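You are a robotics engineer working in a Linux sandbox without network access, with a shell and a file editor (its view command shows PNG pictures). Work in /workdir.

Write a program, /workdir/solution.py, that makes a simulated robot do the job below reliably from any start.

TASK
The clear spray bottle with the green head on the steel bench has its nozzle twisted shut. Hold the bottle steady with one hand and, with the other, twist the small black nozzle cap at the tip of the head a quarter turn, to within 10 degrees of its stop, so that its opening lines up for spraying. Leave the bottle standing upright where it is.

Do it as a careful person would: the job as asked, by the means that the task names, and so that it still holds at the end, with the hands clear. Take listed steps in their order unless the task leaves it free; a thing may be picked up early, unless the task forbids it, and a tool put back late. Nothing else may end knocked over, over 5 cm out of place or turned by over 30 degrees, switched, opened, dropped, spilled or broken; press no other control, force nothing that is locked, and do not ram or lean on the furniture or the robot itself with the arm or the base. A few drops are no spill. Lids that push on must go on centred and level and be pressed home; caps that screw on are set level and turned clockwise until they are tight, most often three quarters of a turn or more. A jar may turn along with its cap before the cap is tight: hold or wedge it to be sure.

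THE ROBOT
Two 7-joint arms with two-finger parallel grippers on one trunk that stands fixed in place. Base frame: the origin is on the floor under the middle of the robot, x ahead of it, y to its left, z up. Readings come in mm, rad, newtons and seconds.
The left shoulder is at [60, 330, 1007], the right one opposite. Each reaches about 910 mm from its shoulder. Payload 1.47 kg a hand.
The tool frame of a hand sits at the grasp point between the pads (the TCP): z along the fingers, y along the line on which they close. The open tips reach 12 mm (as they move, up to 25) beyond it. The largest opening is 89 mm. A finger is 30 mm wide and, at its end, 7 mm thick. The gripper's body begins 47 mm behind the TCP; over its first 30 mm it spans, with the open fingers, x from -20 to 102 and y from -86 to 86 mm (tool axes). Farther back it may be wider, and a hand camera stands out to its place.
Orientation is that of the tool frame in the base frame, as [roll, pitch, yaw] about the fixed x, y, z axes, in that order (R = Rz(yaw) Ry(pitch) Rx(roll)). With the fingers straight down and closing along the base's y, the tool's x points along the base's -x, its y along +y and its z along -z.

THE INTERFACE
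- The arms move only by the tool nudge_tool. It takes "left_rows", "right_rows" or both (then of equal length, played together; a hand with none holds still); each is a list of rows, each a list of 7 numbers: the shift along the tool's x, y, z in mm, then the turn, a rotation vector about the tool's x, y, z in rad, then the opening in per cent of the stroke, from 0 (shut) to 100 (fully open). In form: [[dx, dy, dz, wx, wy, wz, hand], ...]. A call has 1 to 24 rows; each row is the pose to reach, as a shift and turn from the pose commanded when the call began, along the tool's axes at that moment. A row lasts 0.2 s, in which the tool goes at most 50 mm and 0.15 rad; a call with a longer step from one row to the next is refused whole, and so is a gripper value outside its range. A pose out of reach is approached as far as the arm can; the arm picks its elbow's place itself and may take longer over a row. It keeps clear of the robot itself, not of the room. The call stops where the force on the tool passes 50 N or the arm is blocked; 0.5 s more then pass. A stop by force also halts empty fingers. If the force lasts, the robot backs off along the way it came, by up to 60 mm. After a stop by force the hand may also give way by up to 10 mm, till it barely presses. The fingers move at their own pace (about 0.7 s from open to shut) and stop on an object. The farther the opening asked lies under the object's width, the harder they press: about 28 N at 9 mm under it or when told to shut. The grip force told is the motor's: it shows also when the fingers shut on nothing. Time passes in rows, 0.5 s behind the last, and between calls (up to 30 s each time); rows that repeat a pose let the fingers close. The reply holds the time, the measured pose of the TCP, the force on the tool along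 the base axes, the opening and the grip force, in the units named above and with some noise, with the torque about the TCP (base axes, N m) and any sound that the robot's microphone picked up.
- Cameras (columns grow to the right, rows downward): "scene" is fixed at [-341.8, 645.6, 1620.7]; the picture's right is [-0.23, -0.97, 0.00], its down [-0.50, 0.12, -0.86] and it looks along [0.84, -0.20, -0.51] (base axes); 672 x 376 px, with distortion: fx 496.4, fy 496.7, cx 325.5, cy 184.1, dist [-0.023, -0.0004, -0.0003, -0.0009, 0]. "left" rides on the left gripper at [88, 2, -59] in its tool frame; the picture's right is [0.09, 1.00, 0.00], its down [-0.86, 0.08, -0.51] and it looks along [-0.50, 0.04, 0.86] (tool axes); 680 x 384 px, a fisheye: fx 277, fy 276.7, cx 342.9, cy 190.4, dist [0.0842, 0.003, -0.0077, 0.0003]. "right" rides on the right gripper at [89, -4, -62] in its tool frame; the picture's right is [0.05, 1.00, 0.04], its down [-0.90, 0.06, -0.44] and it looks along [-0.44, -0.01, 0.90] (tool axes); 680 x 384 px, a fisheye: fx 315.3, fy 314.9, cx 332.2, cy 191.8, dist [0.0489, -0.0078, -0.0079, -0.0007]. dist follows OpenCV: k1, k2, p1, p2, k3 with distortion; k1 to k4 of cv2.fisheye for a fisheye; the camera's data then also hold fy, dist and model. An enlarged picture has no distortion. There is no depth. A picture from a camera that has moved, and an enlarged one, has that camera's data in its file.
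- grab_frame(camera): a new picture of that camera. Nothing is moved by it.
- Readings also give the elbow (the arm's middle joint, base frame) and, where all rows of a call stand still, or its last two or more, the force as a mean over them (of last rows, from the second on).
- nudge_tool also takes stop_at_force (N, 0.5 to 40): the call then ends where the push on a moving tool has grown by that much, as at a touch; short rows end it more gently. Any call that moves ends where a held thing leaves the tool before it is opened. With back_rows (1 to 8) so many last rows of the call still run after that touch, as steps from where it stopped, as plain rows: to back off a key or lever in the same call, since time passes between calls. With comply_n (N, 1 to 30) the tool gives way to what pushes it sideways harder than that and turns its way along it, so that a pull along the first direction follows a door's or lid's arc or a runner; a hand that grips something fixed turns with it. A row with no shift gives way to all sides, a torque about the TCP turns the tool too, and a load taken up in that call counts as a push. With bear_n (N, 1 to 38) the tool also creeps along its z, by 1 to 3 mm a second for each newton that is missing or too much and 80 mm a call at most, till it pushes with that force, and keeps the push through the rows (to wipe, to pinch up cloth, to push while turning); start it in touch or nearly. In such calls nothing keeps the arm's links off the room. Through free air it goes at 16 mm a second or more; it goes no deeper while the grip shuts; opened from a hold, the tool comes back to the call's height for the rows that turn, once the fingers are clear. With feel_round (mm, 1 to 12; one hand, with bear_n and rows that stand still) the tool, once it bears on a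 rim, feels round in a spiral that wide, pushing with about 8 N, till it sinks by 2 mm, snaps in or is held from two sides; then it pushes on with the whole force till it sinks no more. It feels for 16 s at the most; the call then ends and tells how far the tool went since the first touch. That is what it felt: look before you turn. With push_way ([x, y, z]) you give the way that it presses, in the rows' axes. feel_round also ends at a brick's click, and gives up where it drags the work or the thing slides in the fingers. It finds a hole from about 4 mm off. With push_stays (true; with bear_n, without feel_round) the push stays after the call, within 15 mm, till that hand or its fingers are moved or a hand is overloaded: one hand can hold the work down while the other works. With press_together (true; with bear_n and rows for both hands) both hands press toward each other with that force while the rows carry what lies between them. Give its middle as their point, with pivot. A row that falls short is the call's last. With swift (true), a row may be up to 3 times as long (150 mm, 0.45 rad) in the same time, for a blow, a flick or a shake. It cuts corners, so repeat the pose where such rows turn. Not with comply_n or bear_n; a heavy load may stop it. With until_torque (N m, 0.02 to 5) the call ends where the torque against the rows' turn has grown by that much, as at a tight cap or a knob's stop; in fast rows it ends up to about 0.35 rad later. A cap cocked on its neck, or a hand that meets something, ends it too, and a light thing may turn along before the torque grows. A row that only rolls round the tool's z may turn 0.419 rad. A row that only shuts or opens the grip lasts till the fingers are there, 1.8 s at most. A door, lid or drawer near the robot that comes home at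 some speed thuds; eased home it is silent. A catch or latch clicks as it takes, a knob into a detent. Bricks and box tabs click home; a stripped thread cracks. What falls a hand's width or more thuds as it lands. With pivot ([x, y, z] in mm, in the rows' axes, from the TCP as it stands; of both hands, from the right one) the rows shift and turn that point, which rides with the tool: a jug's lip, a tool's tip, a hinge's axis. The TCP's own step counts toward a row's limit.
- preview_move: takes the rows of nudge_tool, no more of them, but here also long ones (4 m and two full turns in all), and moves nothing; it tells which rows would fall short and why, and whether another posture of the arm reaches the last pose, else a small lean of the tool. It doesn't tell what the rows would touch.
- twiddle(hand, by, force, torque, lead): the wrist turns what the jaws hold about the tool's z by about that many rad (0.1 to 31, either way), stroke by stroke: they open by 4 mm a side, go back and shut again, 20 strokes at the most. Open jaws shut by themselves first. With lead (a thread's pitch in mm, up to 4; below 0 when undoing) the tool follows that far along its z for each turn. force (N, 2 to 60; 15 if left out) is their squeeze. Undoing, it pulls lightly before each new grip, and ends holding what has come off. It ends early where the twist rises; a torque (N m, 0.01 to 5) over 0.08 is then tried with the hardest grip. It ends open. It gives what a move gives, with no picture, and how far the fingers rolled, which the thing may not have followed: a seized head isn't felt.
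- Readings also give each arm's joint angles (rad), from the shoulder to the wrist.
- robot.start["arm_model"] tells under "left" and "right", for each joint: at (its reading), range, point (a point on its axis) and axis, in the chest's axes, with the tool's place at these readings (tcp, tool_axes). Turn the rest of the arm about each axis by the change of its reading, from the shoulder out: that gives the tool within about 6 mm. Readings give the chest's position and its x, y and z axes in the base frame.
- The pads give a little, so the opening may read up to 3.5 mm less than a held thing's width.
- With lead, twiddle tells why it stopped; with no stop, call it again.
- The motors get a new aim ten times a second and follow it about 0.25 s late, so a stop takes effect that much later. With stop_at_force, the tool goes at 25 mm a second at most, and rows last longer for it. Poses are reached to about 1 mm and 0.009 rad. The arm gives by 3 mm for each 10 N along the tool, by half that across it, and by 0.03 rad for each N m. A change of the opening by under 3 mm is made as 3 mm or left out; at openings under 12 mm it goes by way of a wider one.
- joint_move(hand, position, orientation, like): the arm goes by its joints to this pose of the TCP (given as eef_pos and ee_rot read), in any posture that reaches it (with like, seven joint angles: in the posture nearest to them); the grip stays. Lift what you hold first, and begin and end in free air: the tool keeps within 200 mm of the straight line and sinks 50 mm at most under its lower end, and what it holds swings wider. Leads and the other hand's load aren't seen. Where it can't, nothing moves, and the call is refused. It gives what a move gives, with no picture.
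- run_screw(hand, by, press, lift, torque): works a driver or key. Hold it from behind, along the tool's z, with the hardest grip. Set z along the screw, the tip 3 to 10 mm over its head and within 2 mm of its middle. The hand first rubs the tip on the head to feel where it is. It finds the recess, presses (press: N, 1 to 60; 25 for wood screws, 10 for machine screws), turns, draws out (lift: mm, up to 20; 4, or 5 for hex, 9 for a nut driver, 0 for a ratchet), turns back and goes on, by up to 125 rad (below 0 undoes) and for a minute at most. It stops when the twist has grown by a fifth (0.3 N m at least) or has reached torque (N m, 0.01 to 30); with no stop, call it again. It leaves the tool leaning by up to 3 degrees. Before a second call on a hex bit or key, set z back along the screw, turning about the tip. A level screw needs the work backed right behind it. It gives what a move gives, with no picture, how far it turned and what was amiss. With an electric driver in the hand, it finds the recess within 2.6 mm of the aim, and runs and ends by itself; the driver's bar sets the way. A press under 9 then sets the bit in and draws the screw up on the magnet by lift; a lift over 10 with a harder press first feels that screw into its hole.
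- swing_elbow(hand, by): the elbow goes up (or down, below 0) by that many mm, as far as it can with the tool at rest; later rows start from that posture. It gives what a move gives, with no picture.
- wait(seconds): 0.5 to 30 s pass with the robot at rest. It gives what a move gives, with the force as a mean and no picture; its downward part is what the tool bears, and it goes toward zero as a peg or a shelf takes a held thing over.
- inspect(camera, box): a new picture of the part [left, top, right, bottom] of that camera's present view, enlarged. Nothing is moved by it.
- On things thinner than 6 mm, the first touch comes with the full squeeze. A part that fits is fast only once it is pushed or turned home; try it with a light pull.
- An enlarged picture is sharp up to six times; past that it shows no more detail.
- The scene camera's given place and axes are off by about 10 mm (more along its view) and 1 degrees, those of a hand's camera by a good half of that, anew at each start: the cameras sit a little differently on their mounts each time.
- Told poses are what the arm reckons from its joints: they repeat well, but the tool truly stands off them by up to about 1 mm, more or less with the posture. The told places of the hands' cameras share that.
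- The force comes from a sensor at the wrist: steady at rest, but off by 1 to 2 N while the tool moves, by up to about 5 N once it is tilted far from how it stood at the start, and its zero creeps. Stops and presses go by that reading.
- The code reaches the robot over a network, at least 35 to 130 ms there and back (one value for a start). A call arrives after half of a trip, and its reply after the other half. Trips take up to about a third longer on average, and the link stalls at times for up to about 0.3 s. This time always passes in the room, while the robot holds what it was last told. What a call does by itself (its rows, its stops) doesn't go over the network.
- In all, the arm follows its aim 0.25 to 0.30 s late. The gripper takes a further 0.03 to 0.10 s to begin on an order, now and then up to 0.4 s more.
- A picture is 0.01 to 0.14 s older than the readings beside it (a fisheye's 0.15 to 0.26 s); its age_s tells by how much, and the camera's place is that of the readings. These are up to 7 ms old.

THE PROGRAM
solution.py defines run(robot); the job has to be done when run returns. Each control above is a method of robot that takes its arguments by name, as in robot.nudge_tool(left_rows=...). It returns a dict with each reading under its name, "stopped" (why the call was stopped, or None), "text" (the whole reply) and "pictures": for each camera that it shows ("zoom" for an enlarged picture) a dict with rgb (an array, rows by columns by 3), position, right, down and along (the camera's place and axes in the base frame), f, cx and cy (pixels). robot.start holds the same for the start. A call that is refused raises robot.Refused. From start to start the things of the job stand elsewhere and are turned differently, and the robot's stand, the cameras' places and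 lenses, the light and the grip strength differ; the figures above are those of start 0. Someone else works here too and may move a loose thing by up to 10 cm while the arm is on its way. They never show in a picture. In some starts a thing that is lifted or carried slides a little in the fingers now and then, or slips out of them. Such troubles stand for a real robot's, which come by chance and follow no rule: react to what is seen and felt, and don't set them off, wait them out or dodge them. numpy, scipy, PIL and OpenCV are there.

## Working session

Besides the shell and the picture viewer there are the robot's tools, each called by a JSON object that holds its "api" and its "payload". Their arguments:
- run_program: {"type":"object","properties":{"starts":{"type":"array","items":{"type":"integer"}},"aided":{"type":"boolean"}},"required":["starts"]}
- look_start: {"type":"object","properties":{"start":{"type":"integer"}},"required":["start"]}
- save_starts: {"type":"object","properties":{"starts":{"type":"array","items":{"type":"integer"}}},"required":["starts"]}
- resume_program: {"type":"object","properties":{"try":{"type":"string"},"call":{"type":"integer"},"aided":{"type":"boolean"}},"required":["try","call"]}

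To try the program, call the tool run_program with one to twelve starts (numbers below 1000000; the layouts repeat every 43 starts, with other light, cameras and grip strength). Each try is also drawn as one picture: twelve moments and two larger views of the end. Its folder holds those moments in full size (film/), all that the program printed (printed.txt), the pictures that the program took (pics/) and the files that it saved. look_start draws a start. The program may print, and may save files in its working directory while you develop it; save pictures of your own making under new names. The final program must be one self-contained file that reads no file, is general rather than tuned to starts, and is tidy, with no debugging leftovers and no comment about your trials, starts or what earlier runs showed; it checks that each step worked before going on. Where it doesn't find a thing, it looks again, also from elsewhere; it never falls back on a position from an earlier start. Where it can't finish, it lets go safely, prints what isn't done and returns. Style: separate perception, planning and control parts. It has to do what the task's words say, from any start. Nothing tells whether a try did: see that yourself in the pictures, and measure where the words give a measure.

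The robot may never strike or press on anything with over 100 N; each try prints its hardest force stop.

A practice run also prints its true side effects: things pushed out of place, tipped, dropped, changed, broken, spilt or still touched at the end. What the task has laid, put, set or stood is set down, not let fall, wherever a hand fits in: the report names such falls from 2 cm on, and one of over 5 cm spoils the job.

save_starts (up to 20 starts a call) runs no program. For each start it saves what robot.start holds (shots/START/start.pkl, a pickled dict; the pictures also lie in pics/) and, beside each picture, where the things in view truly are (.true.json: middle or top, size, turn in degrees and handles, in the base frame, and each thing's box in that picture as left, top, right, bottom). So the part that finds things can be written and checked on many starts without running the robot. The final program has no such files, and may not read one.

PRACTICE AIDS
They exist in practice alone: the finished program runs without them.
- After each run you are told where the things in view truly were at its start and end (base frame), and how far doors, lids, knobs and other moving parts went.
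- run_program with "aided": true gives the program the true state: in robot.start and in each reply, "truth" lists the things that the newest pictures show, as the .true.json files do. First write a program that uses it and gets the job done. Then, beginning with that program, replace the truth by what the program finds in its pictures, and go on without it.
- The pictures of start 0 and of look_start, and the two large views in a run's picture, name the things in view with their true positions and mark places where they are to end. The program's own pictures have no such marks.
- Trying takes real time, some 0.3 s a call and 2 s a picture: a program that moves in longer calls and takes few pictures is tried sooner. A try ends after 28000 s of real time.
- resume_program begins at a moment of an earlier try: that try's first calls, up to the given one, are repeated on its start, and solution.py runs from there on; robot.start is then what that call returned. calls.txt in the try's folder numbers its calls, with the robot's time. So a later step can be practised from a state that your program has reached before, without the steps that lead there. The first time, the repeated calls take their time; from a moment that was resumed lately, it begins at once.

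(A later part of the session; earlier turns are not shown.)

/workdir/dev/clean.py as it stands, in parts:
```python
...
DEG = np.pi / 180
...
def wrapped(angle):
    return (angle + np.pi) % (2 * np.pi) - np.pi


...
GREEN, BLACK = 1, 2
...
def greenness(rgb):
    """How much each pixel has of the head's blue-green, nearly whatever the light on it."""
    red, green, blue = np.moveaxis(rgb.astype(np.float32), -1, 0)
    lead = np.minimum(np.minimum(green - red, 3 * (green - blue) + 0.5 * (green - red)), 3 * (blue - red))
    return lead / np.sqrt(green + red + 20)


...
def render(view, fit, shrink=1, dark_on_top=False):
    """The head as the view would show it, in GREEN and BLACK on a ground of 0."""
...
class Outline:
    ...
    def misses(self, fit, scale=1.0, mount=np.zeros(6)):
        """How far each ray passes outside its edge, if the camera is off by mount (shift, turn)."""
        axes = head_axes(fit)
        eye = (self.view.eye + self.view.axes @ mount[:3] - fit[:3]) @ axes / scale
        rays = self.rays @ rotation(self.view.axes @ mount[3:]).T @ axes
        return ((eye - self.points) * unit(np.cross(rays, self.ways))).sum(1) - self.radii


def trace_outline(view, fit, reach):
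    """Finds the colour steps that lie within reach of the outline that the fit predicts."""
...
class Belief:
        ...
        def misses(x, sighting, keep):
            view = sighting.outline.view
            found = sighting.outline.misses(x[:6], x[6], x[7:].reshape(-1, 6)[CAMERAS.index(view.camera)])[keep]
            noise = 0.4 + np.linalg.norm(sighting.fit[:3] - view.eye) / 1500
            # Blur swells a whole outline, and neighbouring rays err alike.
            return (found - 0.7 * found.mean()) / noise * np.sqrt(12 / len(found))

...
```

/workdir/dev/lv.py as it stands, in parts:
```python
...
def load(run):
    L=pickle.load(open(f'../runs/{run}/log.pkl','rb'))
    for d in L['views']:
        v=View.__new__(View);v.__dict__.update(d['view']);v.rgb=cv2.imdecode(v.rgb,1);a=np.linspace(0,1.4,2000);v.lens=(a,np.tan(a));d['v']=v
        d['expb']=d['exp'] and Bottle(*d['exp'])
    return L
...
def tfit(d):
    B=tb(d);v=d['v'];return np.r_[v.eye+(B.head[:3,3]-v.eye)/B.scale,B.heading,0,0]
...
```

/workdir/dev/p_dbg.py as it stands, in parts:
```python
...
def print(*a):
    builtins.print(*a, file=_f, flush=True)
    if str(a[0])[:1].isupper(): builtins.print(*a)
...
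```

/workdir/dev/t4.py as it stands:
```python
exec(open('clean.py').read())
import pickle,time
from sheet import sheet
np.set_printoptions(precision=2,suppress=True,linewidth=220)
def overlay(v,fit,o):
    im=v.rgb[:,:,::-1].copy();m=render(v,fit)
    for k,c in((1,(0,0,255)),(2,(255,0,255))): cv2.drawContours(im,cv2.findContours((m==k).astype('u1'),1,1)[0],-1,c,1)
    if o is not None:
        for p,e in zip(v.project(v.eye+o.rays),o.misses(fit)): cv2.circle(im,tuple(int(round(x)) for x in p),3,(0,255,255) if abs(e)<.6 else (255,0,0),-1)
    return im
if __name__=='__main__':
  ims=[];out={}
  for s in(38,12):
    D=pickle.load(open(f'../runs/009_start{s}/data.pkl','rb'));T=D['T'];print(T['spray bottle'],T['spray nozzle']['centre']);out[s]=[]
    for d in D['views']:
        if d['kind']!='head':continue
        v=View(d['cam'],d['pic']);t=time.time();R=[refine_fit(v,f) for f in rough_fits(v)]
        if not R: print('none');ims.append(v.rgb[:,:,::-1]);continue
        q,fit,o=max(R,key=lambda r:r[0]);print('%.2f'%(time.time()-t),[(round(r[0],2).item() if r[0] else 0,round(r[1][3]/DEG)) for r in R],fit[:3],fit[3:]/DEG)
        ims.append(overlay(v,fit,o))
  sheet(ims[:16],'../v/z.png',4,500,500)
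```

```bash
cd /workdir/runs && grep -v "^   view" 021_start65/dbg.txt | cut -c1-250 | sed -n '/HOLDS/,/Trying/p' | head -50; echo; grep -B12 -A12 "another posture" 021_start79/dbg.txt | cut -c1-260
```

```text
  HOLDS 3.4s [('right', 0.68, 'dip 10 up 1 turn 0')]
> take_hold
> travel (None, array([ 0.67, -0.5 , -0.76,  1.95,  0.82,  1.28, -2.04])) (None, array([ 0.74,  0.19, -0.82,  1.59,  1.22,  1.31, -1.93])) (None, array([ 0.43,  0.71, -0.58,  1.29,  1.85,  1.35, -1.87]))
   locate n8 [ 813.59   39.71 1167.72] hd -157.4 lean 0.2 s 1.080 misfit 20.5 sd 1.7 ERR [-0.83  1.25  0.65] true hd -158 tilt 0 now 0.0
   follow right t 65.0 [487.8, -268.6, 1271.4] F [3.0, 2.3, 1.7] Fo [0.2, -0.8, 2.7] tw 0.02 op 88.8 0.0  q [ 0.68 -0.51 -0.77  1.95  0.82  1.28 -2.03] err 0.2 0.009
   locate n8 [ 813.54   39.71 1167.7 ] hd -157.4 lean 0.2 s 1.080 misfit 20.4 sd 1.7 ERR [-0.8   1.23  0.64] true hd -158 tilt 0 now 0.0
   follow right t 69.4 [639.6, -137.0, 1192.7] F [3.0, 2.5, 1.2] Fo [0.0, -0.6, 3.0] tw 0.01 op 88.8 0.0  q [ 0.73  0.19 -0.81  1.58  1.22  1.31 -1.94] err 2.2 0.008
   locate n8 [ 813.59   39.72 1167.7 ] hd -157.4 lean 0.2 s 1.079 misfit 20.3 sd 1.7 ERR [-0.85  1.24  0.63] true hd -158 tilt 0 now 0.0
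   follow right t 73.3 [693.3, -81.0, 1117.0] F [3.0, 2.6, 1.3] Fo [0.3, -1.1, 2.6] tw 0.02 op 88.8 0.1  q [ 0.64  0.46 -0.7   1.46  1.41  1.29 -1.93] err 0.9 0.006
   locate n8 [ 813.61   39.73 1167.71] hd -157.4 lean 0.3 s 1.079 misfit 20.3 sd 1.7 ERR [-0.88  1.25  0.64] true hd -158 tilt 0 now 0.0
   follow right t 77.6 [771.2, -83.1, 1091.2] F [3.4, 2.9, 1.9] Fo [0.0, -1.1, 2.5] tw 0.02 op 88.8 0.1  q [ 0.42  0.72 -0.56  1.29  1.84  1.34 -1.87] err 0.7 0.003
  TRAVEL right cost 0.68 [ 0.42  0.72 -0.56  1.29  1.84  1.34 -1.87] dev 0.01
   locate n8 [ 813.59   39.72 1167.7 ] hd -157.4 lean 0.2 s 1.079 misfit 20.2 sd 1.7 ERR [-0.85  1.24  0.63] true hd -158 tilt 0 now 0.0
   follow right t 82.8 [785.5, -41.5, 1037.3] F [3.4, 3.0, 2.3] Fo [0.1, -1.1, 2.6] tw 0.01 op 88.8 0.1  q [ 0.44  0.83 -0.5   1.23  1.9   1.26 -1.93] err 0.4 0.003
   locate n8 [ 813.51   39.7  1167.71] hd -157.4 lean 0.2 s 1.080 misfit 20.3 sd 1.7 ERR [-0.77  1.24  0.65] true hd -158 tilt 0 now 0.0
   follow right t 88.3 [809.5, 28.3, 1023.9] F [3.2, 2.8, 1.9] Fo [0.1, -1.3, 2.8] tw 0.01 op 88.8 0.0  q [ 0.45  1.02 -0.46  0.92  1.92  1.14 -1.82] err 0.4 0.004
   locate n8 [ 813.5    39.69 1167.72] hd -157.4 lean 0.3 s 1.080 misfit 20.4 sd 1.7 ERR [-0.73  1.26  0.64] true hd -158 tilt 0 now 0.0
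   grip right t 91.5 [809.5, 28.4, 1023.9] F [3.1, 2.6, 1.8] Fo [0.2, -1.3, 2.8] tw 0.02 op 58.8 0.0  q [ 0.45  1.02 -0.46  0.92  1.92  1.13 -1.82] 
   grip right t 93.0 [809.4, 28.4, 1024.0] F [2.9, 3.0, 2.0] Fo [0.2, -1.2, 2.7] tw 0.02 op 48.8 0.5  q [ 0.45  1.02 -0.46  0.92  1.92  1.14 -1.82] 
   grip right t 94.9 [809.2, 28.3, 1024.1] F [2.7, 2.7, 4.5] Fo [0.2, -1.3, 2.7] tw -0.01 op 45.6 16.4  q [ 0.45  1.02 -0.46  0.93  1.92  1.14 -1.83] 
   forget
> carry
> twist_cap
> face_cap
   locate n1 [ 815.8    39.69 1167.97] hd -157.3 lean 0.2 s 1.079 misfit 1.1 sd 3.9 ERR [-0.14  1.09  1.2 ] true hd -158 tilt 1 now 0.0
Trying again: the left hand cannot get to the cap.
  HOLDS 2.7s [('right', 1.1, 'dip 2 up 1 turn 0')]
> take_hold
> travel (None, array([ 0.89, -0.02, -0.66,  1.33,  0.62,  1.25, -2.13])) (None, array([ 0.59,  0.45, -0.74,  1.3 ,  0.96,  1.28, -2.13])) (None, array([ 0.18,  0.88, -0.31,  1.03,  1.82,  1.46, -1.87]))
   locate n3 [ 813.74   39.77 1167.51] hd -158.0 lean 0.2 s 1.077 misfit 2.3 sd 1.8 ERR [-1.13  0.71  0.41] true hd -158 tilt 0 now 0.0
   follow right t 142.9 [568.4, -87.9, 1335.5] F [2.4, 2.1, 0.7] Fo [0.2, 0.1, 1.5] tw 0.01 op 88.8 0.0  q [ 0.87 -0.01 -0.64  1.33  0.63  1.25 -2.14] err 1.2 0.002
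   locate n3 [ 813.79   39.79 1167.48] hd -158.0 lean 0.2 s 1.077 misfit 2.3 sd 1.8 ERR [-1.18  0.71  0.38] true hd -158 tilt 0 now 0.0
   follow right t 146.6 [658.0, -125.0, 1214.8] F [2.0, 2.0, 0.5] Fo [0.1, 0.0, 1.8] tw -0.00 op 88.8 0.0  q [ 0.69  0.26 -0.68  1.31  0.81  1.26 -2.12] err 0.9 0.003
   locate n3 [ 813.77   39.78 1167.5 ] hd -158.0 lean 0.3 s 1.077 misfit 2.5 sd 1.8 ERR [-1.16  0.71  0.39] true hd -158 tilt 0 now 0.0
   follow right t 150.5 [709.1, -172.0, 1128.7] F [2.1, 1.7, 0.7] Fo [0.0, 0.3, 1.0] tw 0.01 op 88.8 0.0  q [ 0.57  0.45 -0.72  1.28  0.95  1.28 -2.12] err 1.2 0.005
   locate n3 [ 813.75   39.77 1167.48] hd -158.0 lean 0.3 s 1.077 misfit 2.4 sd 1.8 ERR [-1.14  0.68  0.37] true hd -158 tilt 0 now 0.0
   follow right t 154.7 [729.3, -123.1, 1103.4] F [2.5, 2.0, 0.9] Fo [-0.1, 0.2, 1.1] tw 0.01 op 88.8 0.2  q [ 0.45  0.57 -0.59  1.22  1.2   1.32 -2.04] err 1.2 0.011
   locate n3 [ 813.82   39.81 1167.48] hd -158.0 lean 0.2 s 1.077 misfit 2.4 sd 1.8 ERR [-1.21  0.71  0.39] true hd -158 tilt 0 now 0.0
   follow right t 159.1 [786.6, -89.8, 1092.8] F [3.0, 2.9, 2.2] Fo [0.2, -0.2, 1.1] tw 0.03 op 88.8 0.1  q [ 0.15  0.88 -0.25  1.02  1.78  1.45 -1.87] err 0.9 0.006
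  TRAVEL right cost 1.10 [ 0.15  0.88 -0.25  1.02  1.78  1.45 -1.87] dev 0.06
   locate n3 [ 813.81   39.8  1167.49] hd -158.0 lean 0.2 s 1.077 misfit 2.6 sd 1.8 ERR [-1.2   0.72  0.4 ] true hd -158 tilt 0 now 0.0
   follow right t 164.8 [796.0, -44.4, 1025.1] F [2.9, 3.1, 2.0] Fo [0.0, -0.1, 1.4] tw 0.01 op 88.8 0.0  q [ 0.22  1.   -0.26  0.98  1.84  1.38 -1.96] err 1.0 0.005
   locate n3 [ 813.76   39.78 1167.48] hd -158.0 lean 0.3 s 1.077 misfit 2.5 sd 1.8 ERR [-1.16  0.7   0.37] true hd -158 tilt 0 now 0.0
   follow right t 170.7 [810.8, 28.2, 1022.8] F [2.6, 2.5, 2.0] Fo [0.1, -0.4, 1.6] tw 0.01 op 88.8 0.0  q [ 0.28  1.2  -0.23  0.64  1.85  1.23 -1.83] err 0.6 0.004
   locate n3 [ 813.77   39.77 1167.45] hd -158.0 lean 0.3 s 1.077 misfit 2.6 sd 1.8 ERR [-1.15  0.65  0.31] true hd -158 tilt 0 now 0.0
   grip right t 174.0 [810.9, 28.0, 1022.8] F [2.7, 2.7, 1.9] Fo [0.0, -0.3, 1.6] tw 0.01 op 58.8 0.0  q [ 0.28  1.2  -0.23  0.64  1.85  1.23 -1.83] 
   grip right t 175.4 [810.9, 28.0, 1022.8] F [2.6, 2.7, 2.1] Fo [0.1, -0.2, 1.6] tw 0.01 op 48.8 0.1  q [ 0.28  1.2  -0.23  0.64  1.85  1.23 -1.83] 
   grip right t 176.8 [810.8, 28.0, 1022.9] F [2.1, 2.7, 2.4] Fo [0.1, -0.3, 1.5] tw 0.01 op 44.0 13.0  q [ 0.28  1.2  -0.23  0.64  1.85  1.23 -1.83] 
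   forget
> carry

   forget
> carry
> twist_cap
> face_cap
   view 12 left d794 share 0.96 hd 166.4
   locate n1 [ 588.69 -166.64 1062.07] hd 166.3 lean 0.1 s 0.974 misfit 0.9 sd 5.1 ERR [-0.67 -0.92  0.94] true hd 167 tilt 0 now 0.0
   grip left t 80.7 [347.8, 411.9, 1310.2] F [0.5, 0.0, 0.0] Fo [0.1, 0.3, 1.6] tw 0.04 op 31.8 0.2  q [ 0.35 -0.86 -0.93  2.15  0.99  1.56 -1.6 ] 
> travel (1279, array([ 0.76, -0.53, -0.76,  2.31,  0.99,  0.83, -1.16])) (None, array([ 0.99, -0.33, -0.31,  1.98,  1.98, -0.15, -1.15])) (None, array([ 1.04,  0.6 ,  0.24,  1.9 ,  1.04, -1.33, -0.63]))
   follow left t 83.1 [524.4, 233.0, 1148.2] F [0.6, 0.1, -0.1] Fo [-0.1, 0.2, 2.4] tw 0.02 op 31.8 0.0  q [ 0.43 -0.41 -0.53  2.29  1.15  0.98 -1.25] err 1.6 0.004
   swing_elbow left t 84.3 [523.9, 232.7, 1148.0] F [0.5, -0.1, 0.0] Fo [0.0, 0.1, 1.7] tw 0.01 op 31.8 0.0  q [ 0.68 -0.5  -0.7   2.3   1.03  0.86 -1.19] 
   follow left t 87.0 [552.0, 83.4, 1269.4] F [0.4, -0.2, 0.1] Fo [0.3, 0.4, 2.1] tw 0.02 op 31.8 0.0  q [ 0.87 -0.33 -0.21  2.    1.92 -0.11 -1.05] err 0.2 0.005
   follow left t 90.2 [461.7, -136.0, 1063.2] F [1.0, -0.6, -0.3] Fo [0.0, 0.5, 1.6] tw 0.03 op 31.8 0.0  q [ 1.4   0.58 -0.18  1.92  1.15 -1.17 -0.53] err 1.6 0.004
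Trying again: the left arm took another posture than planned.
> leave_cap
> let_go
> travel (None, array([ 1.27,  0.06, -0.26,  2.02,  0.89, -0.56, -0.79])) (1264, array([ 1.92, -0.64, -0.79,  2.22,  1.07, -0.69, -0.22])) (None, array([ 1.19, -1.  , -0.54,  2.27,  0.28,  0.63, -1.18]))
   follow left t 93.0 [509.9, -111.0, 1225.3] F [0.5, 0.1, 0.1] Fo [0.1, 0.4, 1.6] tw 0.02 op 31.8 0.1  q [ 1.24  0.05 -0.23  2.04  0.86 -0.56 -0.77] err 0.3 0.007
   follow left t 96.3 [514.9, 47.5, 1273.1] F [0.6, 0.4, 0.3] Fo [0.3, 0.3, 1.5] tw 0.01 op 31.8 0.1  q [ 1.5  -0.48 -0.58  2.3   0.87 -0.49  0.17] err 1.7 0.009
   swing_elbow left t 97.6 [513.6, 46.8, 1273.0] F [0.9, 0.0, 0.0] Fo [-0.1, 0.3, 1.6] tw 0.04 op 31.8 0.0  q [ 1.89 -0.63 -0.78  2.23  1.06 -0.68 -0.19] 
   follow left t 102.2 [396.7, 129.7, 1331.5] F [0.5, 0.1, 0.0] Fo [0.2, 0.4, 1.7] tw 0.02 op 31.8 0.1  q [ 1.22 -1.01 -0.56  2.27  0.23  0.63 -1.15] err 1.3 0.004
  TRAVEL left cost 0.39 [ 1.22 -1.01 -0.56  2.27  0.23  0.63 -1.15] dev 0.05
   grip left t 105.0 [396.7, 129.5, 1331.3] F [0.4, 0.2, 0.0] Fo [0.1, 0.4, 1.8] tw 0.00 op 88.8 0.0  q [ 1.22 -1.01 -0.56  2.27  0.23  0.63 -1.15] 
> twist_cap
> face_cap
   view 13 left d557 share 0.97 hd 166.8
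```

```bash
cd /workdir/runs && grep "view\|locate\|HOLDS" 021_start74/dbg.txt | cut -c1-180 | head -60; grep -c "^   view" 021_*/dbg.txt; grep "HOLDS\|WORK\|TRAVEL.*dev \(0\.[1-9]\|[1-9]\)" 021_*/dbg.txt | cut -c1-200
```

```text
   view 0 left d555 share 0.93 hd 199.8
   locate n1 [ 759.93  -28.34 1069.21] hd -160.3 lean 0.1 s 1.030 misfit 0.9 sd 38.6 ERR [-6.88  7.25 -7.81] true hd -161 tilt 0 now 0.0
   view 1 right d561 share 1.00 hd 199.0
   locate n2 [ 756.08  -26.29 1073.59] hd -160.7 lean 0.1 s 1.019 misfit 1.6 sd 17.3 ERR [-4.5   3.66 -3.35] true hd -161 tilt 0 now 0.0
   view 2 left d591 share 1.00 hd -160.2
   locate n3 [ 753.06  -27.18 1076.28] hd -160.7 lean 0.1 s 1.015 misfit 2.4 sd 10.2 ERR [-1.56  3.46 -0.63] true hd -161 tilt 0 now 0.0
   view 3 right d608 share 0.91 hd 23.3
   locate n4 [ 732.65   -8.67 1085.47] hd -80.5 lean 42.3 s 1.914 misfit 4724.6 sd 3.7 ERR [66.76 30.59 16.61] true hd -161 tilt 0 now 0.0
   locate n1 [ 714.69  -36.63 1077.83] hd 21.0 lean 2.4 s 0.989 misfit 63.8 sd 7.9 ERR [61.41 -0.06  1.  ] true hd -161 tilt 0 now 0.0
   locate n1 [902.89  75.86 929.41] hd 12.7 lean 1.8 s 1.030 misfit 36.8 sd 65.8 ERR [ 272.52   65.65 -148.34] true hd -161 tilt 0 now 0.0
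   view 4 left d554 share 0.91 hd 199.8
   locate n1 [ 759.81  -28.89 1068.24] hd -160.3 lean 0.1 s 1.030 misfit 0.9 sd 38.6 ERR [-6.58  7.8  -8.76] true hd -161 tilt 0 now 0.0
   view 5 right d559 share 1.00 hd 198.9
   locate n2 [ 754.44  -26.4  1073.79] hd -160.9 lean 0.2 s 1.018 misfit 2.3 sd 17.3 ERR [-3.03  3.05 -3.07] true hd -161 tilt 0 now 0.0
   view 6 left d731 share 1.00 hd 199.6
   locate n3 [ 751.91  -26.85 1076.63] hd -160.9 lean 0.2 s 1.010 misfit 2.8 sd 9.2 ERR [-0.83  2.62 -0.27] true hd -161 tilt 0 now 0.0
   view 7 right NONE None
   view 8 right d661 share 0.89 hd 198.6
   locate n4 [ 749.71  -25.68 1080.29] hd -159.9 lean 1.2 s 0.985 misfit 42.4 sd 2.2 ERR [-0.41  1.64  2.53] true hd -161 tilt 0 now 0.0
   locate n1 [ 751.7   -22.61 1076.79] hd -158.1 lean 1.2 s 0.999 misfit 22.9 sd 7.4 ERR [-2.61  1.1  -0.33] true hd -161 tilt 0 now 0.0
   view 9 left d554 share 0.93 hd 199.7
   locate n2 [ 749.25  -24.64 1079.54] hd -159.3 lean 1.2 s 0.992 misfit 27.8 sd 2.8 ERR [0.02 0.99 2.11] true hd -161 tilt 0 now 0.0
   view 10 right d717 share 0.98 hd 200.1
   locate n3 [ 747.78  -24.   1079.03] hd -158.7 lean 1.2 s 0.991 misfit 40.5 sd 1.8 ERR [1.12 0.42 1.49] true hd -161 tilt 0 now 0.0
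  HOLDS 2.5s [('right', 1.02, 'dip 10 up 1 turn 0')]
   view 11 left d555 share 0.94 hd 199.9
   locate n4 [ 747.64  -24.08 1079.17] hd -158.9 lean 1.2 s 0.988 misfit 42.5 sd 1.7 ERR [1.12 0.24 1.56] true hd -161 tilt 0 now 0.0
   view 12 left d554 share 0.93 hd 199.8
   locate n4 [ 747.68  -24.04 1079.15] hd -159.0 lean 1.2 s 0.987 misfit 42.7 sd 1.7 ERR [1.06 0.19 1.54] true hd -161 tilt 0 now 0.0
   view 13 left d554 share 0.96 hd -160.3
   locate n4 [ 747.68  -24.05 1079.14] hd -159.0 lean 1.2 s 0.987 misfit 42.6 sd 1.7 ERR [1.05 0.16 1.5 ] true hd -161 tilt 0 now 0.0
   view 14 left d555 share 0.93 hd 199.8
   locate n4 [ 747.65  -24.07 1079.17] hd -158.9 lean 1.2 s 0.987 misfit 42.8 sd 1.7 ERR [1.1  0.22 1.56] true hd -161 tilt 0 now 0.0
   view 15 left d554 share 0.94 hd 199.7
   locate n4 [ 747.66  -24.06 1079.16] hd -159.0 lean 1.2 s 0.987 misfit 42.6 sd 1.7 ERR [1.08 0.2  1.54] true hd -161 tilt 0 now 0.0
   view 16 left d554 share 0.91 hd 199.8
   locate n4 [ 747.69  -24.04 1079.18] hd -158.9 lean 1.2 s 0.987 misfit 42.9 sd 1.7 ERR [1.05 0.21 1.56] true hd -161 tilt 0 now 0.0
   view 17 left d554 share 0.94 hd -160.4
   locate n4 [ 747.67  -24.05 1079.16] hd -159.0 lean 1.2 s 0.987 misfit 42.6 sd 1.7 ERR [1.04 0.19 1.55] true hd -161 tilt 0 now 0.0
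   view 18 left d531 share 0.77 hd -162.2
   locate n4 [ 747.25  -24.45 1079.05] hd -159.4 lean 1.4 s 0.993 misfit 56.2 sd 1.7 ERR [1.9  0.09 1.17] true hd -161 tilt 0 now 0.0
   view 19 left d548 share 0.88 hd 199.5
   locate n1 [ 745.11  -23.45 1078.87] hd -160.3 lean 0.4 s 0.993 misfit 1.7 sd 2.9 ERR [ 1.08 -0.34  2.56] true hd -161 tilt 1 now 0.0
   view 20 left d199 share 0.86 hd 201.1
   locate n2 [ 748.85  -24.51 1076.3 ] hd -160.5 lean 0.6 s 0.987 misfit 10.5 sd 1.8 ERR [-2.38  1.68 -0.21] true hd -161 tilt 1 now 0.0
   view 21 left d190 share 1.00 hd 199.7
   locate n3 [ 748.26  -24.   1076.53] hd -160.6 lean 0.6 s 0.984 misfit 12.6 sd 1.0 ERR [-2.12  0.97 -0.03] true hd -161 tilt 1 now 0.0
   view 22 left d179 share 0.88 hd -161.2
   locate n4 [ 748.33  -24.01 1076.38] hd -160.8 lean 0.7 s 0.986 misfit 15.9 sd 0.9 ERR [-2.09  0.8  -0.23] true hd -160 tilt 1 now 0.0
   view 23 left d556 share 0.99 hd 199.3
   locate n1 [ 750.2   -27.35 1076.72] hd -160.3 lean 0.0 s 0.986 misfit 0.9 sd 3.3 ERR [-0.23  3.06 -0.28] true hd -160 tilt 0 now 90.0
   view 24 right d562 share 1.00 hd 199.3
   locate n2 [ 748.11  -26.27 1078.75] hd -160.4 lean 0.1 s 0.982 misfit 2.8 sd 1.5 ERR [1.17 1.3  1.73] true hd -160 tilt 0 now 90.0
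021_start65/dbg.txt:34
021_start73/dbg.txt:18
021_start74/dbg.txt:25
021_start75/dbg.txt:19
021_start77/dbg.txt:17
021_start78/dbg.txt:18
021_start79/dbg.txt:19
021_start80/dbg.txt:18
021_start81/dbg.txt:18
021_start82/dbg.txt:19
021_start83/dbg.txt:18
021_start84/dbg.txt:19
021_start65/dbg.txt:  HOLDS 3.4s [('right', 0.68, 'dip 10 up 1 turn 0')]
021_start65/dbg.txt:  HOLDS 2.7s [('right', 1.1, 'dip 2 up 1 turn 0')]
021_start73/dbg.txt:  HOLDS 4.5s [('left', 0.82, 'dip 10 up 1 turn 0'), ('right', 0.88, 'dip 10 up 1 turn 0')]
021_start74/dbg.txt:  HOLDS 2.5s [('right', 1.02, 'dip 10 up 1 turn 0')]
021_start75/dbg.txt:  HOLDS 2.7s [('right', 0.48, 'dip 20 up 0 turn 0')]
021_start77/dbg.txt:  HOLDS 5.4s [('right', 0.83, 'dip 28 up 0 turn 0'), ('left', 3.33, 'dip 10 up 1 turn 0')]
021_start78/dbg.txt:  HOLDS 3.3s [('right', 1.66, 'dip 10 up 1 turn 0')]
021_start79/dbg.txt:  HOLDS 2.2s [('right', 1.95, 'dip 20 up 0 turn 0')]
021_start80/dbg.txt:  HOLDS 5.3s [('right', 0.6, 'dip 10 up 1 turn 0'), ('left', 2.68, 'dip 10 up 1 turn 0')]
021_start81/dbg.txt:  HOLDS 3.7s [('right', 0.44, 'dip 20 up 0 turn 0')]
021_start82/dbg.txt:  HOLDS 2.4s [('right', 0.7, 'dip 28 up 0 turn 0')]
021_start83/dbg.txt:  HOLDS 3.1s [('right', 1.18, 'dip 10 up 1 turn 0')]
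021_start84/dbg.txt:  HOLDS 4.5s [('right', 0.78, 'dip 28 up 0 turn 0'), ('left', 5.04, 'dip 10 up 1 turn 0')]
```

```bash
cd /workdir/dev && cat lv.py; python3 lv.py 021_start74:3 021_start74:7 021_start74:8 021_start74:10 021_start74:20 021_start74:22
```

```text
exec(open('t4.py').read().split("if __name__")[0])
def load(run):
    L=pickle.load(open(f'../runs/{run}/log.pkl','rb'))
    for d in L['views']:
        v=View.__new__(View);v.__dict__.update(d['view']);v.rgb=cv2.imdecode(v.rgb,1);a=np.linspace(0,1.4,2000);v.lens=(a,np.tan(a));d['v']=v
        d['expb']=d['exp'] and Bottle(*d['exp'])
    return L
def tb(d):
    T=d['truth'];b=T['spray bottle'];n=np.array(T['spray nozzle']['centre']);s=(n[2]-b['foot_top_z'][0])/270;R=rotation((b['yaw']+123.7)*DEG*UP)
    return Bottle(pose_of(n-R[:,0]*49.5*s,R),s)
def tfit(d):
    B=tb(d);v=d['v'];return np.r_[v.eye+(B.head[:3,3]-v.eye)/B.scale,B.heading,0,0]
if __name__=='__main__':
    import sys
    ims=[]
    for a in sys.argv[1:]:
        run,i=a.split(':');d=load(run)['views'][int(i)];v=d['v']
        R=[refine_fit(v,f) for f in rough_fits(v)+([tfit(d)] if d.get('truth') else [])]
        print(a,v.rgb.shape,[(round(float(r[0]),2),round(r[1][3]/DEG),round(np.linalg.norm(r[1][:3]-v.eye))) for r in R],np.linalg.norm(tfit(d)[:3]-v.eye) if d.get('truth') else '')
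        if not R: ims.append(v.rgb[...,::-1]);continue
        q,fit,o=max(R,key=lambda r:r[0]);ims.append(overlay(v,fit,o))
        if d.get('truth'): ims.append(overlay(v,*R[-1][1:]))
    sheet(ims,'../v/z.png',4 if len(ims)>4 else 2,*((480,480) if len(ims)>4 else (700,700)))
021_start74:3 (680, 680, 3) [(0.91, 23, 608), (0.0, 350, 982), (0.0, 60, 1126), (0.0, 270, 1038), (0.83, -162, 695)] 578.1236413011715
021_start74:7 (680, 680, 3) [(0.0, 350, 975), (0.73, 19, 681), (0.0, 60, 1121), (0.0, 240, 952), (0.87, -161, 694)] 577.8917343111779
021_start74:8 (680, 680, 3) [(0.69, 18, 815), (0.89, 199, 661), (0.37, 55, 950), (0.0, 250, 1105), (0.61, -160, 582)] 577.8917343111779
021_start74:10 (680, 680, 3) [(0.98, 200, 717), (0.77, 23, 994), (0.61, 385, 702), (0.71, 18, 958), (0.98, -160, 718)] 705.9752418630222
021_start74:20 (680, 680, 3) [(0.86, 201, 199), (0.86, 201, 199), (0.44, 31, 203), (0.42, 50, 186), (0.86, -159, 199)] 216.23826955860685
021_start74:22 (680, 680, 3) [(0.88, 199, 179), (0.0, 53, 964), (0.91, 19, 159), (0.0, 160, 802), (0.88, -161, 179)] 191.23786905696494
```

View /workdir/v/z.png

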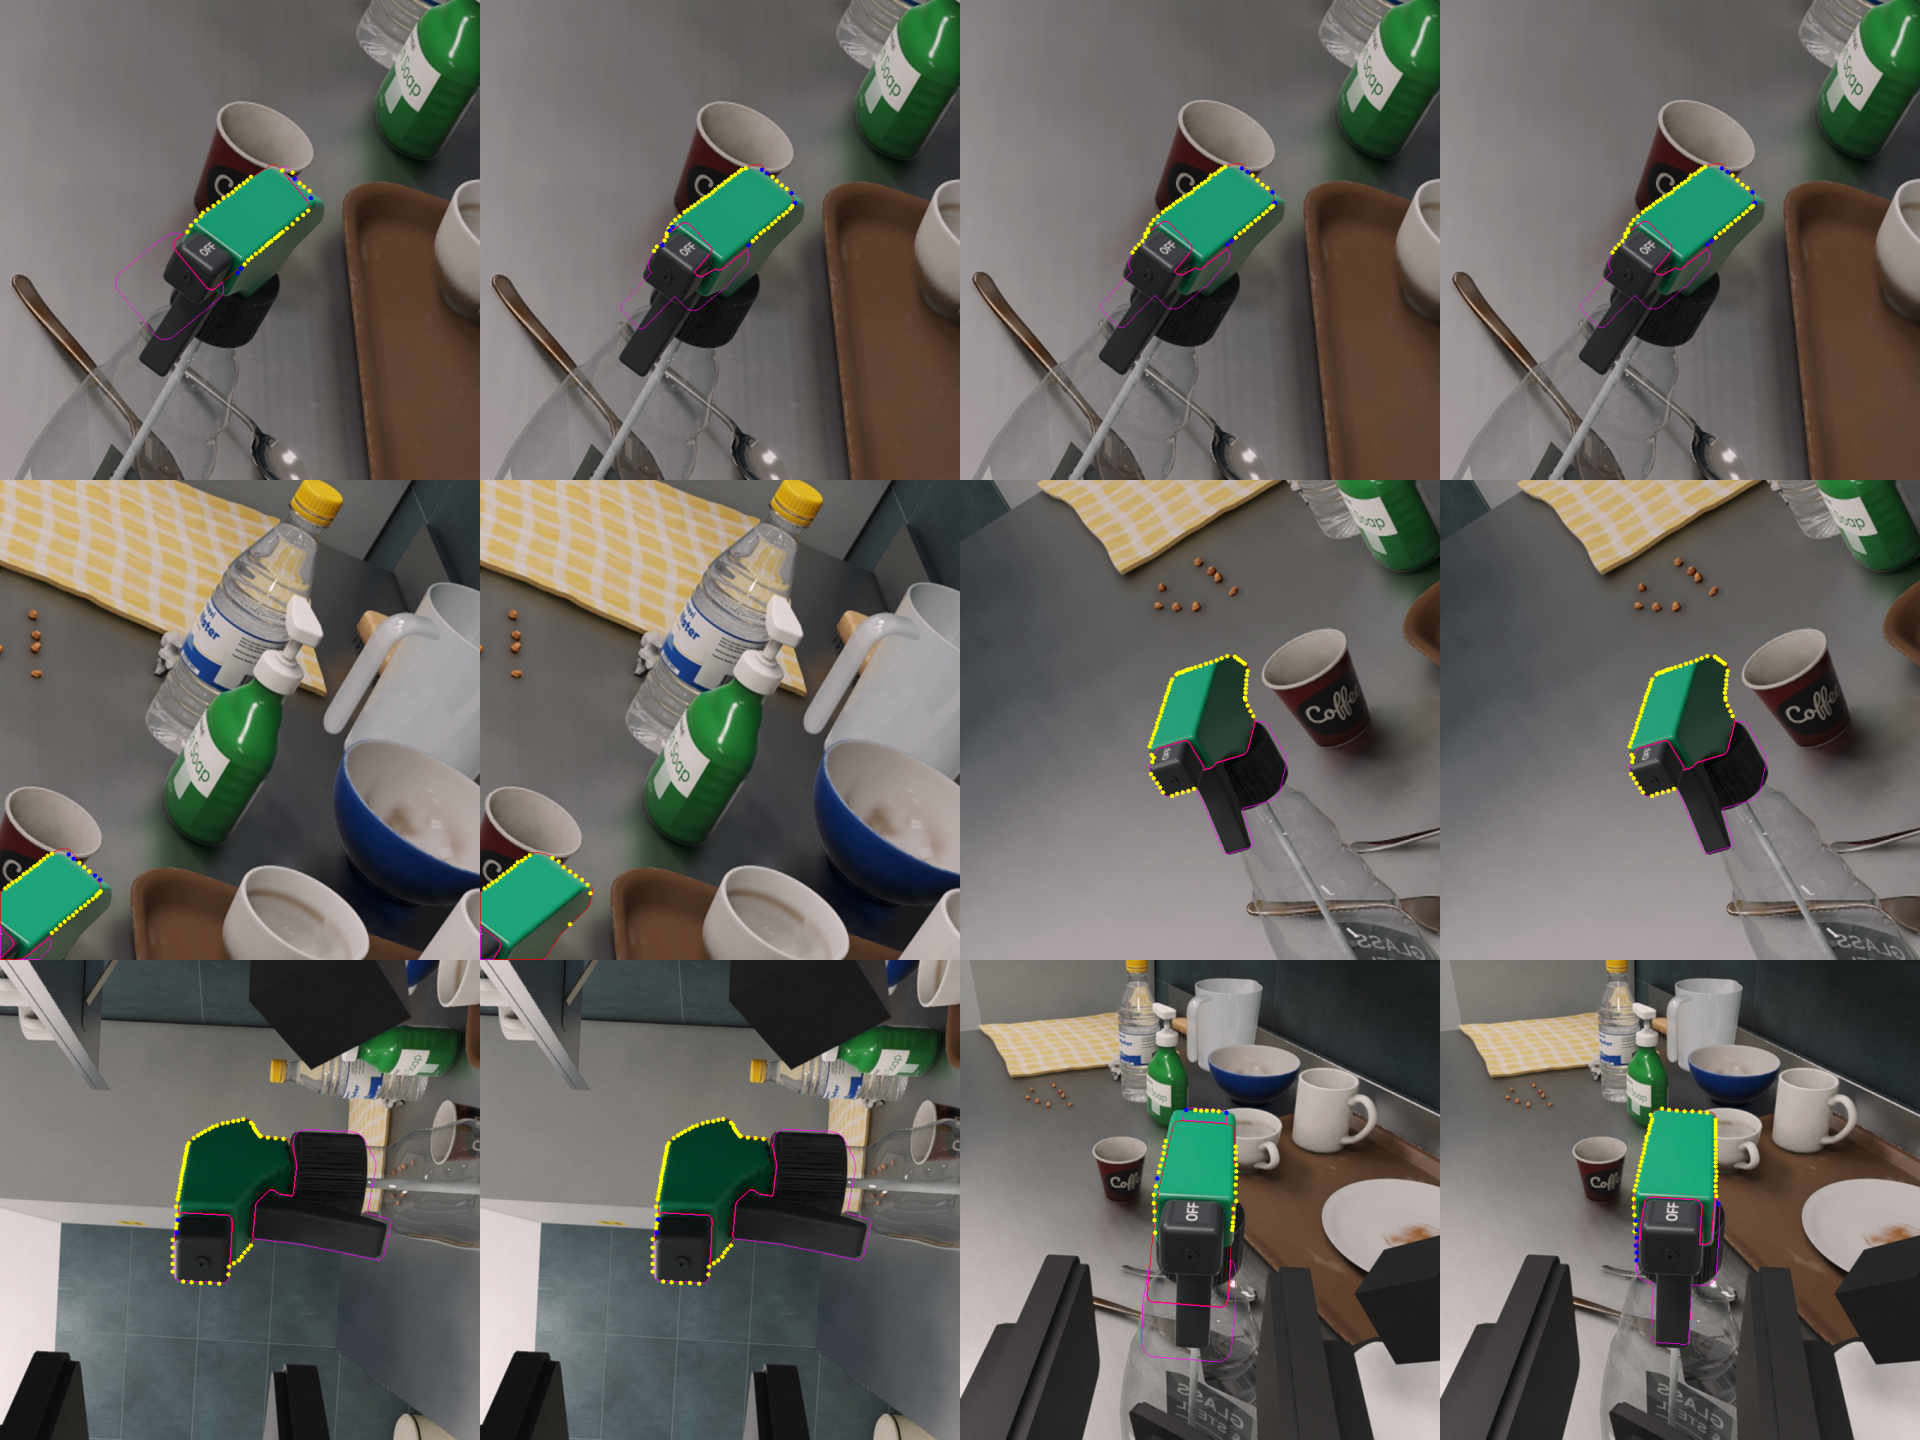

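```bash
cd /workdir/dev && cat > t26.py <<'EOF'
exec(open('lv.py').read().split("\nif __name__")[0])
import glob,os
rows=[]
for f in sorted(glob.glob('../runs/01[4678]_*/log.pkl')+glob.glob('../runs/02*/log.pkl')):
    run=f.split('/')[2]
    try: L=load(run)
    except Exception as e: print(run,e);continue
    for i,d in enumerate(L['views']):
        if d['fit'] is None or not d.get('truth') or 'spray nozzle' not in d['truth']: continue
        v=d['v'];fit=d['fit'];t=tfit(d)
        o=trace_outline(v,fit,1.5);share=(np.abs(o.misses(fit))<.6).sum()/o.expected if o else 0
        m=render(v,fit,3);small=cv2.blur(v.rgb,(3,3))[::3,::3]
        g=greenness(small);lum=small.max(2)
        rows.append((run,i,d['tag'],share,wrapped(fit[3]-t[3])/DEG,np.linalg.norm(fit[:3]-v.eye)/np.linalg.norm(t[:3]-v.eye),np.hypot(*fit[4:])/DEG,(g[m==GREEN]>1).mean(),(lum[m==BLACK]<80).mean(),np.percentile(lum[m==BLACK],80) if (m==BLACK).any() else 0,np.linalg.norm(t[:3]-v.eye)))
pickle.dump(rows,open('rows.pkl','wb'))
EOF
time python3 t26.py; python3 - <<'EOF'
import pickle,numpy as np
np.set_printoptions(precision=2,suppress=True,linewidth=200)
R=pickle.load(open('/workdir/dev/rows.pkl','rb'));X=np.array([r[3:] for r in R]);bad=(np.abs(X[:,1])>5)|(np.abs(X[:,2]-1)>.1)
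print(len(R),bad.sum());print('share dh ratio lean green dark lum80 d');print(np.percentile(X[~bad],[0,1,5,50,95,99,100],axis=0))
for r,b in zip(R,bad):
    if b or r[6]>5: print('BAD' if b else '   ',r[:3],np.array(r[3:]))
EOF
```

```text
1080 68
share dh ratio lean green dark lum80 d
[[   0.67   -4.63    0.91    0.01    0.82    0.26   28.    168.2 ]
 [   0.78   -2.1     0.95    0.03    0.86    0.36   36.11  173.79]
 [   0.87   -1.42    0.98    0.08    0.94    0.59   47.    189.83]
 [   0.98    0.24    1.      0.62    0.98    0.83   73.    551.8 ]
 [   1.      1.73    1.04    2.22    1.      0.94  114.    807.96]
 [   1.      4.23    1.09    5.52    1.      0.96  128.56 1073.67]
 [   1.      4.7     1.1    10.62    1.      0.98  181.   1375.57]]
BAD ('014_start44', 2, 'travel') [  1.    -0.92   1.12   3.92   0.96   0.77  89.   631.47]
BAD ('014_start44', 5, 'travel') [  0.98  -0.94   1.12   3.75   0.96   0.8   79.   631.4 ]
BAD ('014_start44', 6, 'travel') [  0.98  -0.99   1.12   3.84   0.96   0.8   81.   631.35]
BAD ('014_start44', 7, 'travel') [  0.98  -0.97   1.12   3.69   0.96   0.8   79.   631.4 ]
BAD ('014_start44', 8, 'travel') [  1.    -1.     1.12   3.71   0.96   0.79  85.   631.47]
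BAD ('014_start44', 9, 'travel') [  1.    -0.95   1.12   3.89   0.96   0.8   77.2  631.4 ]
BAD ('014_start44', 10, 'travel') [  0.98  -0.92   1.12   3.8    0.96   0.79  84.   631.4 ]
BAD ('014_start44', 11, 'travel') [  1.    -0.99   1.12   3.71   0.96   0.77  89.   631.4 ]
BAD ('014_start44', 12, 'carry') [  1.    -0.87   1.12   3.29   0.96   0.78  86.   630.81]
BAD ('014_start45', 15, 'travel') [  0.81 133.79   1.07   2.89   0.96   0.99  44.   176.81]
BAD ('014_start48', 15, 'travel') [  0.89   2.41   1.2    4.68   0.93   0.63 112.   205.43]
BAD ('016_start43', 25, 'travel') [   0.77 -154.14    1.17   14.64    0.98    0.8    69.4  1073.66]
BAD ('016_start43', 60, 'travel') [  0.83  -0.39   1.1    2.14   1.     0.65 117.6  368.98]
BAD ('016_start43', 62, 'travel') [  0.68  -0.06   1.1   11.62   0.98   0.56  98.   369.2 ]
    ('016_start43', 66, 'travel') [  0.67   0.28   1.1   10.62   0.98   0.49 106.   370.83]
    ('016_start43', 77, 'travel') [  0.71  -1.08   1.09   8.54   0.94   0.65 181.   716.31]
BAD ('016_start44', 2, 'travel') [  1.    -0.91   1.12   3.79   0.97   0.78  89.6  631.1 ]
BAD ('016_start44', 4, 'travel') [  1.    -0.98   1.12   3.94   0.96   0.8   79.   630.97]
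BAD ('016_start44', 5, 'travel') [  0.98  -0.94   1.12   3.67   0.96   0.81  75.8  630.97]
BAD ('016_start44', 6, 'travel') [  0.98  -0.93   1.12   3.63   0.96   0.8   80.4  630.97]
BAD ('016_start44', 7, 'travel') [  0.98  -0.9    1.12   3.87   0.95   0.79  81.   631.03]
BAD ('016_start44', 8, 'travel') [  0.98  -0.93   1.12   3.78   0.96   0.79  84.   630.97]
BAD ('016_start44', 9, 'travel') [  1.    -1.     1.12   3.71   0.96   0.79  83.   631.03]
BAD ('016_start44', 10, 'travel') [  0.98  -0.93   1.12   3.79   0.96   0.8   79.   630.97]
BAD ('016_start44', 11, 'travel') [  0.98  -0.95   1.12   3.93   0.96   0.79  83.   630.97]
BAD ('016_start44', 12, 'face_cap') [  0.98  -0.92   1.13   3.51   0.96   0.79  82.   628.24]
BAD ('016_start49', 13, 'face_cap') [  0.8    5.68   0.98   2.81   0.93   0.81  73.   802.85]
BAD ('016_start50', 8, 'travel') [  0.83  -7.18   0.92   6.99   0.92   0.56 147.   841.4 ]
BAD ('016_start50', 10, 'travel') [  0.84  -6.66   0.93   6.16   0.93   0.59 141.   841.4 ]
BAD ('016_start50', 11, 'travel') [  0.84  -6.72   0.93   6.1    0.93   0.59 138.   841.46]
BAD ('016_start50', 13, 'travel') [  0.83  -7.49   0.91   7.55   0.91   0.56 137.   841.4 ]
BAD ('016_start50', 16, 'travel') [  0.98  -0.66   1.11   1.82   0.99   0.75  84.4  679.51]
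BAD ('016_start50', 18, 'travel') [  0.98  -0.62   1.11   1.83   0.98   0.75  85.   679.51]
BAD ('016_start50', 19, 'travel') [  0.98  -0.63   1.11   1.85   0.99   0.8   80.   679.51]
BAD ('016_start50', 20, 'travel') [  0.98  -0.61   1.11   2.     0.98   0.82  76.   679.51]
BAD ('016_start50', 21, 'travel') [  0.98  -0.62   1.11   1.84   0.99   0.82  77.   679.51]
BAD ('016_start50', 22, 'travel') [  0.98  -0.66   1.11   1.9    0.99   0.75  85.   679.51]
BAD ('016_start50', 23, 'travel') [  0.98  -0.61   1.11   1.87   0.99   0.83  76.   679.51]
BAD ('016_start50', 24, 'travel') [  0.98  -0.63   1.11   1.81   0.99   0.73  88.   679.51]
BAD ('016_start50', 25, 'travel') [  0.98  -0.66   1.11   1.81   0.98   0.75  84.   679.51]
BAD ('018_start49', 13, 'travel') [  0.79  -7.49   0.95   2.57   0.96   0.75 112.2  801.98]
BAD ('018_start49', 15, 'travel') [  0.84  -6.46   0.95   2.08   0.96   0.75 122.   802.11]
BAD ('018_start49', 31, 'travel') [  0.85  -6.42   0.95   2.     0.96   0.76 116.   800.99]
BAD ('018_start49', 33, 'travel') [  0.84  -5.56   0.96   1.68   0.97   0.77 105.   801.05]
BAD ('018_start49', 45, 'travel') [  0.85  -5.98   0.96   1.67   0.97   0.76 110.   801.8 ]
    ('018_start53', 1, 'travel') [  0.92   1.07   1.02   6.54   0.95   0.65 119.   300.26]
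    ('018_start56', 16, 'check_bottle') [  0.82   0.1    1.06   8.24   0.98   0.28 136.   551.14]
    ('018_start57', 13, 'travel') [  1.     0.51   1.04   5.54   0.99   0.83  74.   211.3 ]
    ('018_start59', 1, 'travel') [  0.93   0.74   1.06   7.57   0.97   0.4  133.   510.21]
BAD ('018_start59', 3, 'travel') [  0.93  -1.57   1.15   5.01   0.99   0.54 123.   510.46]
    ('018_start59', 4, 'travel') [  0.95   0.37   1.07   6.7    0.98   0.54 123.4  510.39]
    ('018_start59', 5, 'travel') [  0.93   0.55   1.06   6.67   0.98   0.45 129.   510.46]
BAD ('018_start59', 6, 'travel') [  0.93  -1.78   1.17   4.83   0.98   0.55 116.   510.4 ]
BAD ('018_start59', 7, 'travel') [  0.95  -1.75   1.17   4.71   0.99   0.54 120.   510.46]
    ('018_start59', 8, 'travel') [  0.96   0.46   1.06   6.62   0.98   0.53 123.   510.46]
    ('018_start59', 9, 'travel') [  0.96   0.47   1.06   6.65   0.98   0.53 120.   510.46]
BAD ('018_start59', 10, 'travel') [  0.93  -1.94   1.17   4.38   0.99   0.54 115.   510.46]
BAD ('018_start59', 11, 'travel') [  0.91  -2.34   1.19   3.75   0.98   0.43 134.   510.46]
    ('018_start59', 12, 'face_cap') [  0.93   0.08   1.08   6.69   0.99   0.71  94.   510.29]
BAD ('020_start49', 4, 'travel') [  0.84  -6.34   0.95   1.86   0.96   0.75 122.   802.52]
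BAD ('020_start49', 5, 'travel') [  0.87  -5.78   0.96   1.57   0.96   0.76 112.2  802.51]
BAD ('020_start49', 6, 'travel') [  0.84  -5.15   0.96   1.43   0.96   0.76 117.   802.58]
BAD ('020_start65', 8, 'travel') [  0.7   -0.87   1.4   10.19   0.88   0.56 153.   560.97]
    ('020_start67', 3, 'travel') [  0.89  -1.95   1.02   5.35   0.98   0.74  85.   483.01]
BAD ('020_start72', 3, 'travel') [  0.92  -0.6    1.12   2.96   0.97   0.68 112.   635.35]
BAD ('020_start72', 4, 'travel') [  0.94  -0.71   1.13   2.7    0.97   0.66 120.   635.28]
BAD ('020_start72', 5, 'travel') [  0.94  -0.63   1.12   2.89   0.97   0.66 124.   635.28]
BAD ('020_start72', 6, 'travel') [  0.94  -0.67   1.13   2.81   0.97   0.67 115.   635.28]
BAD ('020_start72', 7, 'travel') [  0.94  -0.69   1.13   2.79   0.98   0.67 115.   635.23]
BAD ('020_start72', 8, 'travel') [  0.94  -0.69   1.12   3.05   0.97   0.68 109.   635.28]
BAD ('020_start72', 9, 'travel') [  0.92  -0.67   1.13   2.82   0.97   0.66 120.4  635.3 ]
BAD ('020_start72', 10, 'travel') [  0.94  -0.63   1.12   2.86   0.97   0.66 121.8  635.28]
BAD ('020_start72', 11, 'travel') [  0.96  -0.63   1.12   2.97   0.97   0.68 111.   635.28]
BAD ('020_start72', 12, 'face_cap') [  0.92  -0.73   1.14   1.79   0.97   0.71 106.   636.04]
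BAD ('021_start74', 3, 'travel') [   0.76 -175.36    1.05   28.1     0.77    0.44  128.    578.12]
BAD ('021_start74', 8, 'travel') [  0.89  -0.11   1.14  13.34   0.96   0.71  80.   577.89]
BAD ('021_start78', 1, 'travel') [  0.78  -1.85   1.23  12.1    0.95   0.47 135.2  626.85]
    ('021_start79', 1, 'travel') [  0.94   0.33   1.05   5.11   1.     0.4  116.   446.69]
BAD ('021_start80', 0, 'travel') [  0.96   1.36   1.11   3.12   0.97   0.62 123.   342.71]
BAD ('021_start84', 0, 'travel') [  0.76   2.28   1.24   9.18   0.96   0.65 134.   399.92]
BAD ('021_start84', 2, 'travel') [  0.78   2.51   1.26   9.04   0.96   0.59 150.   399.92]
real	0m24.561s
user	0m23.953s
sys	0m0.524s
```

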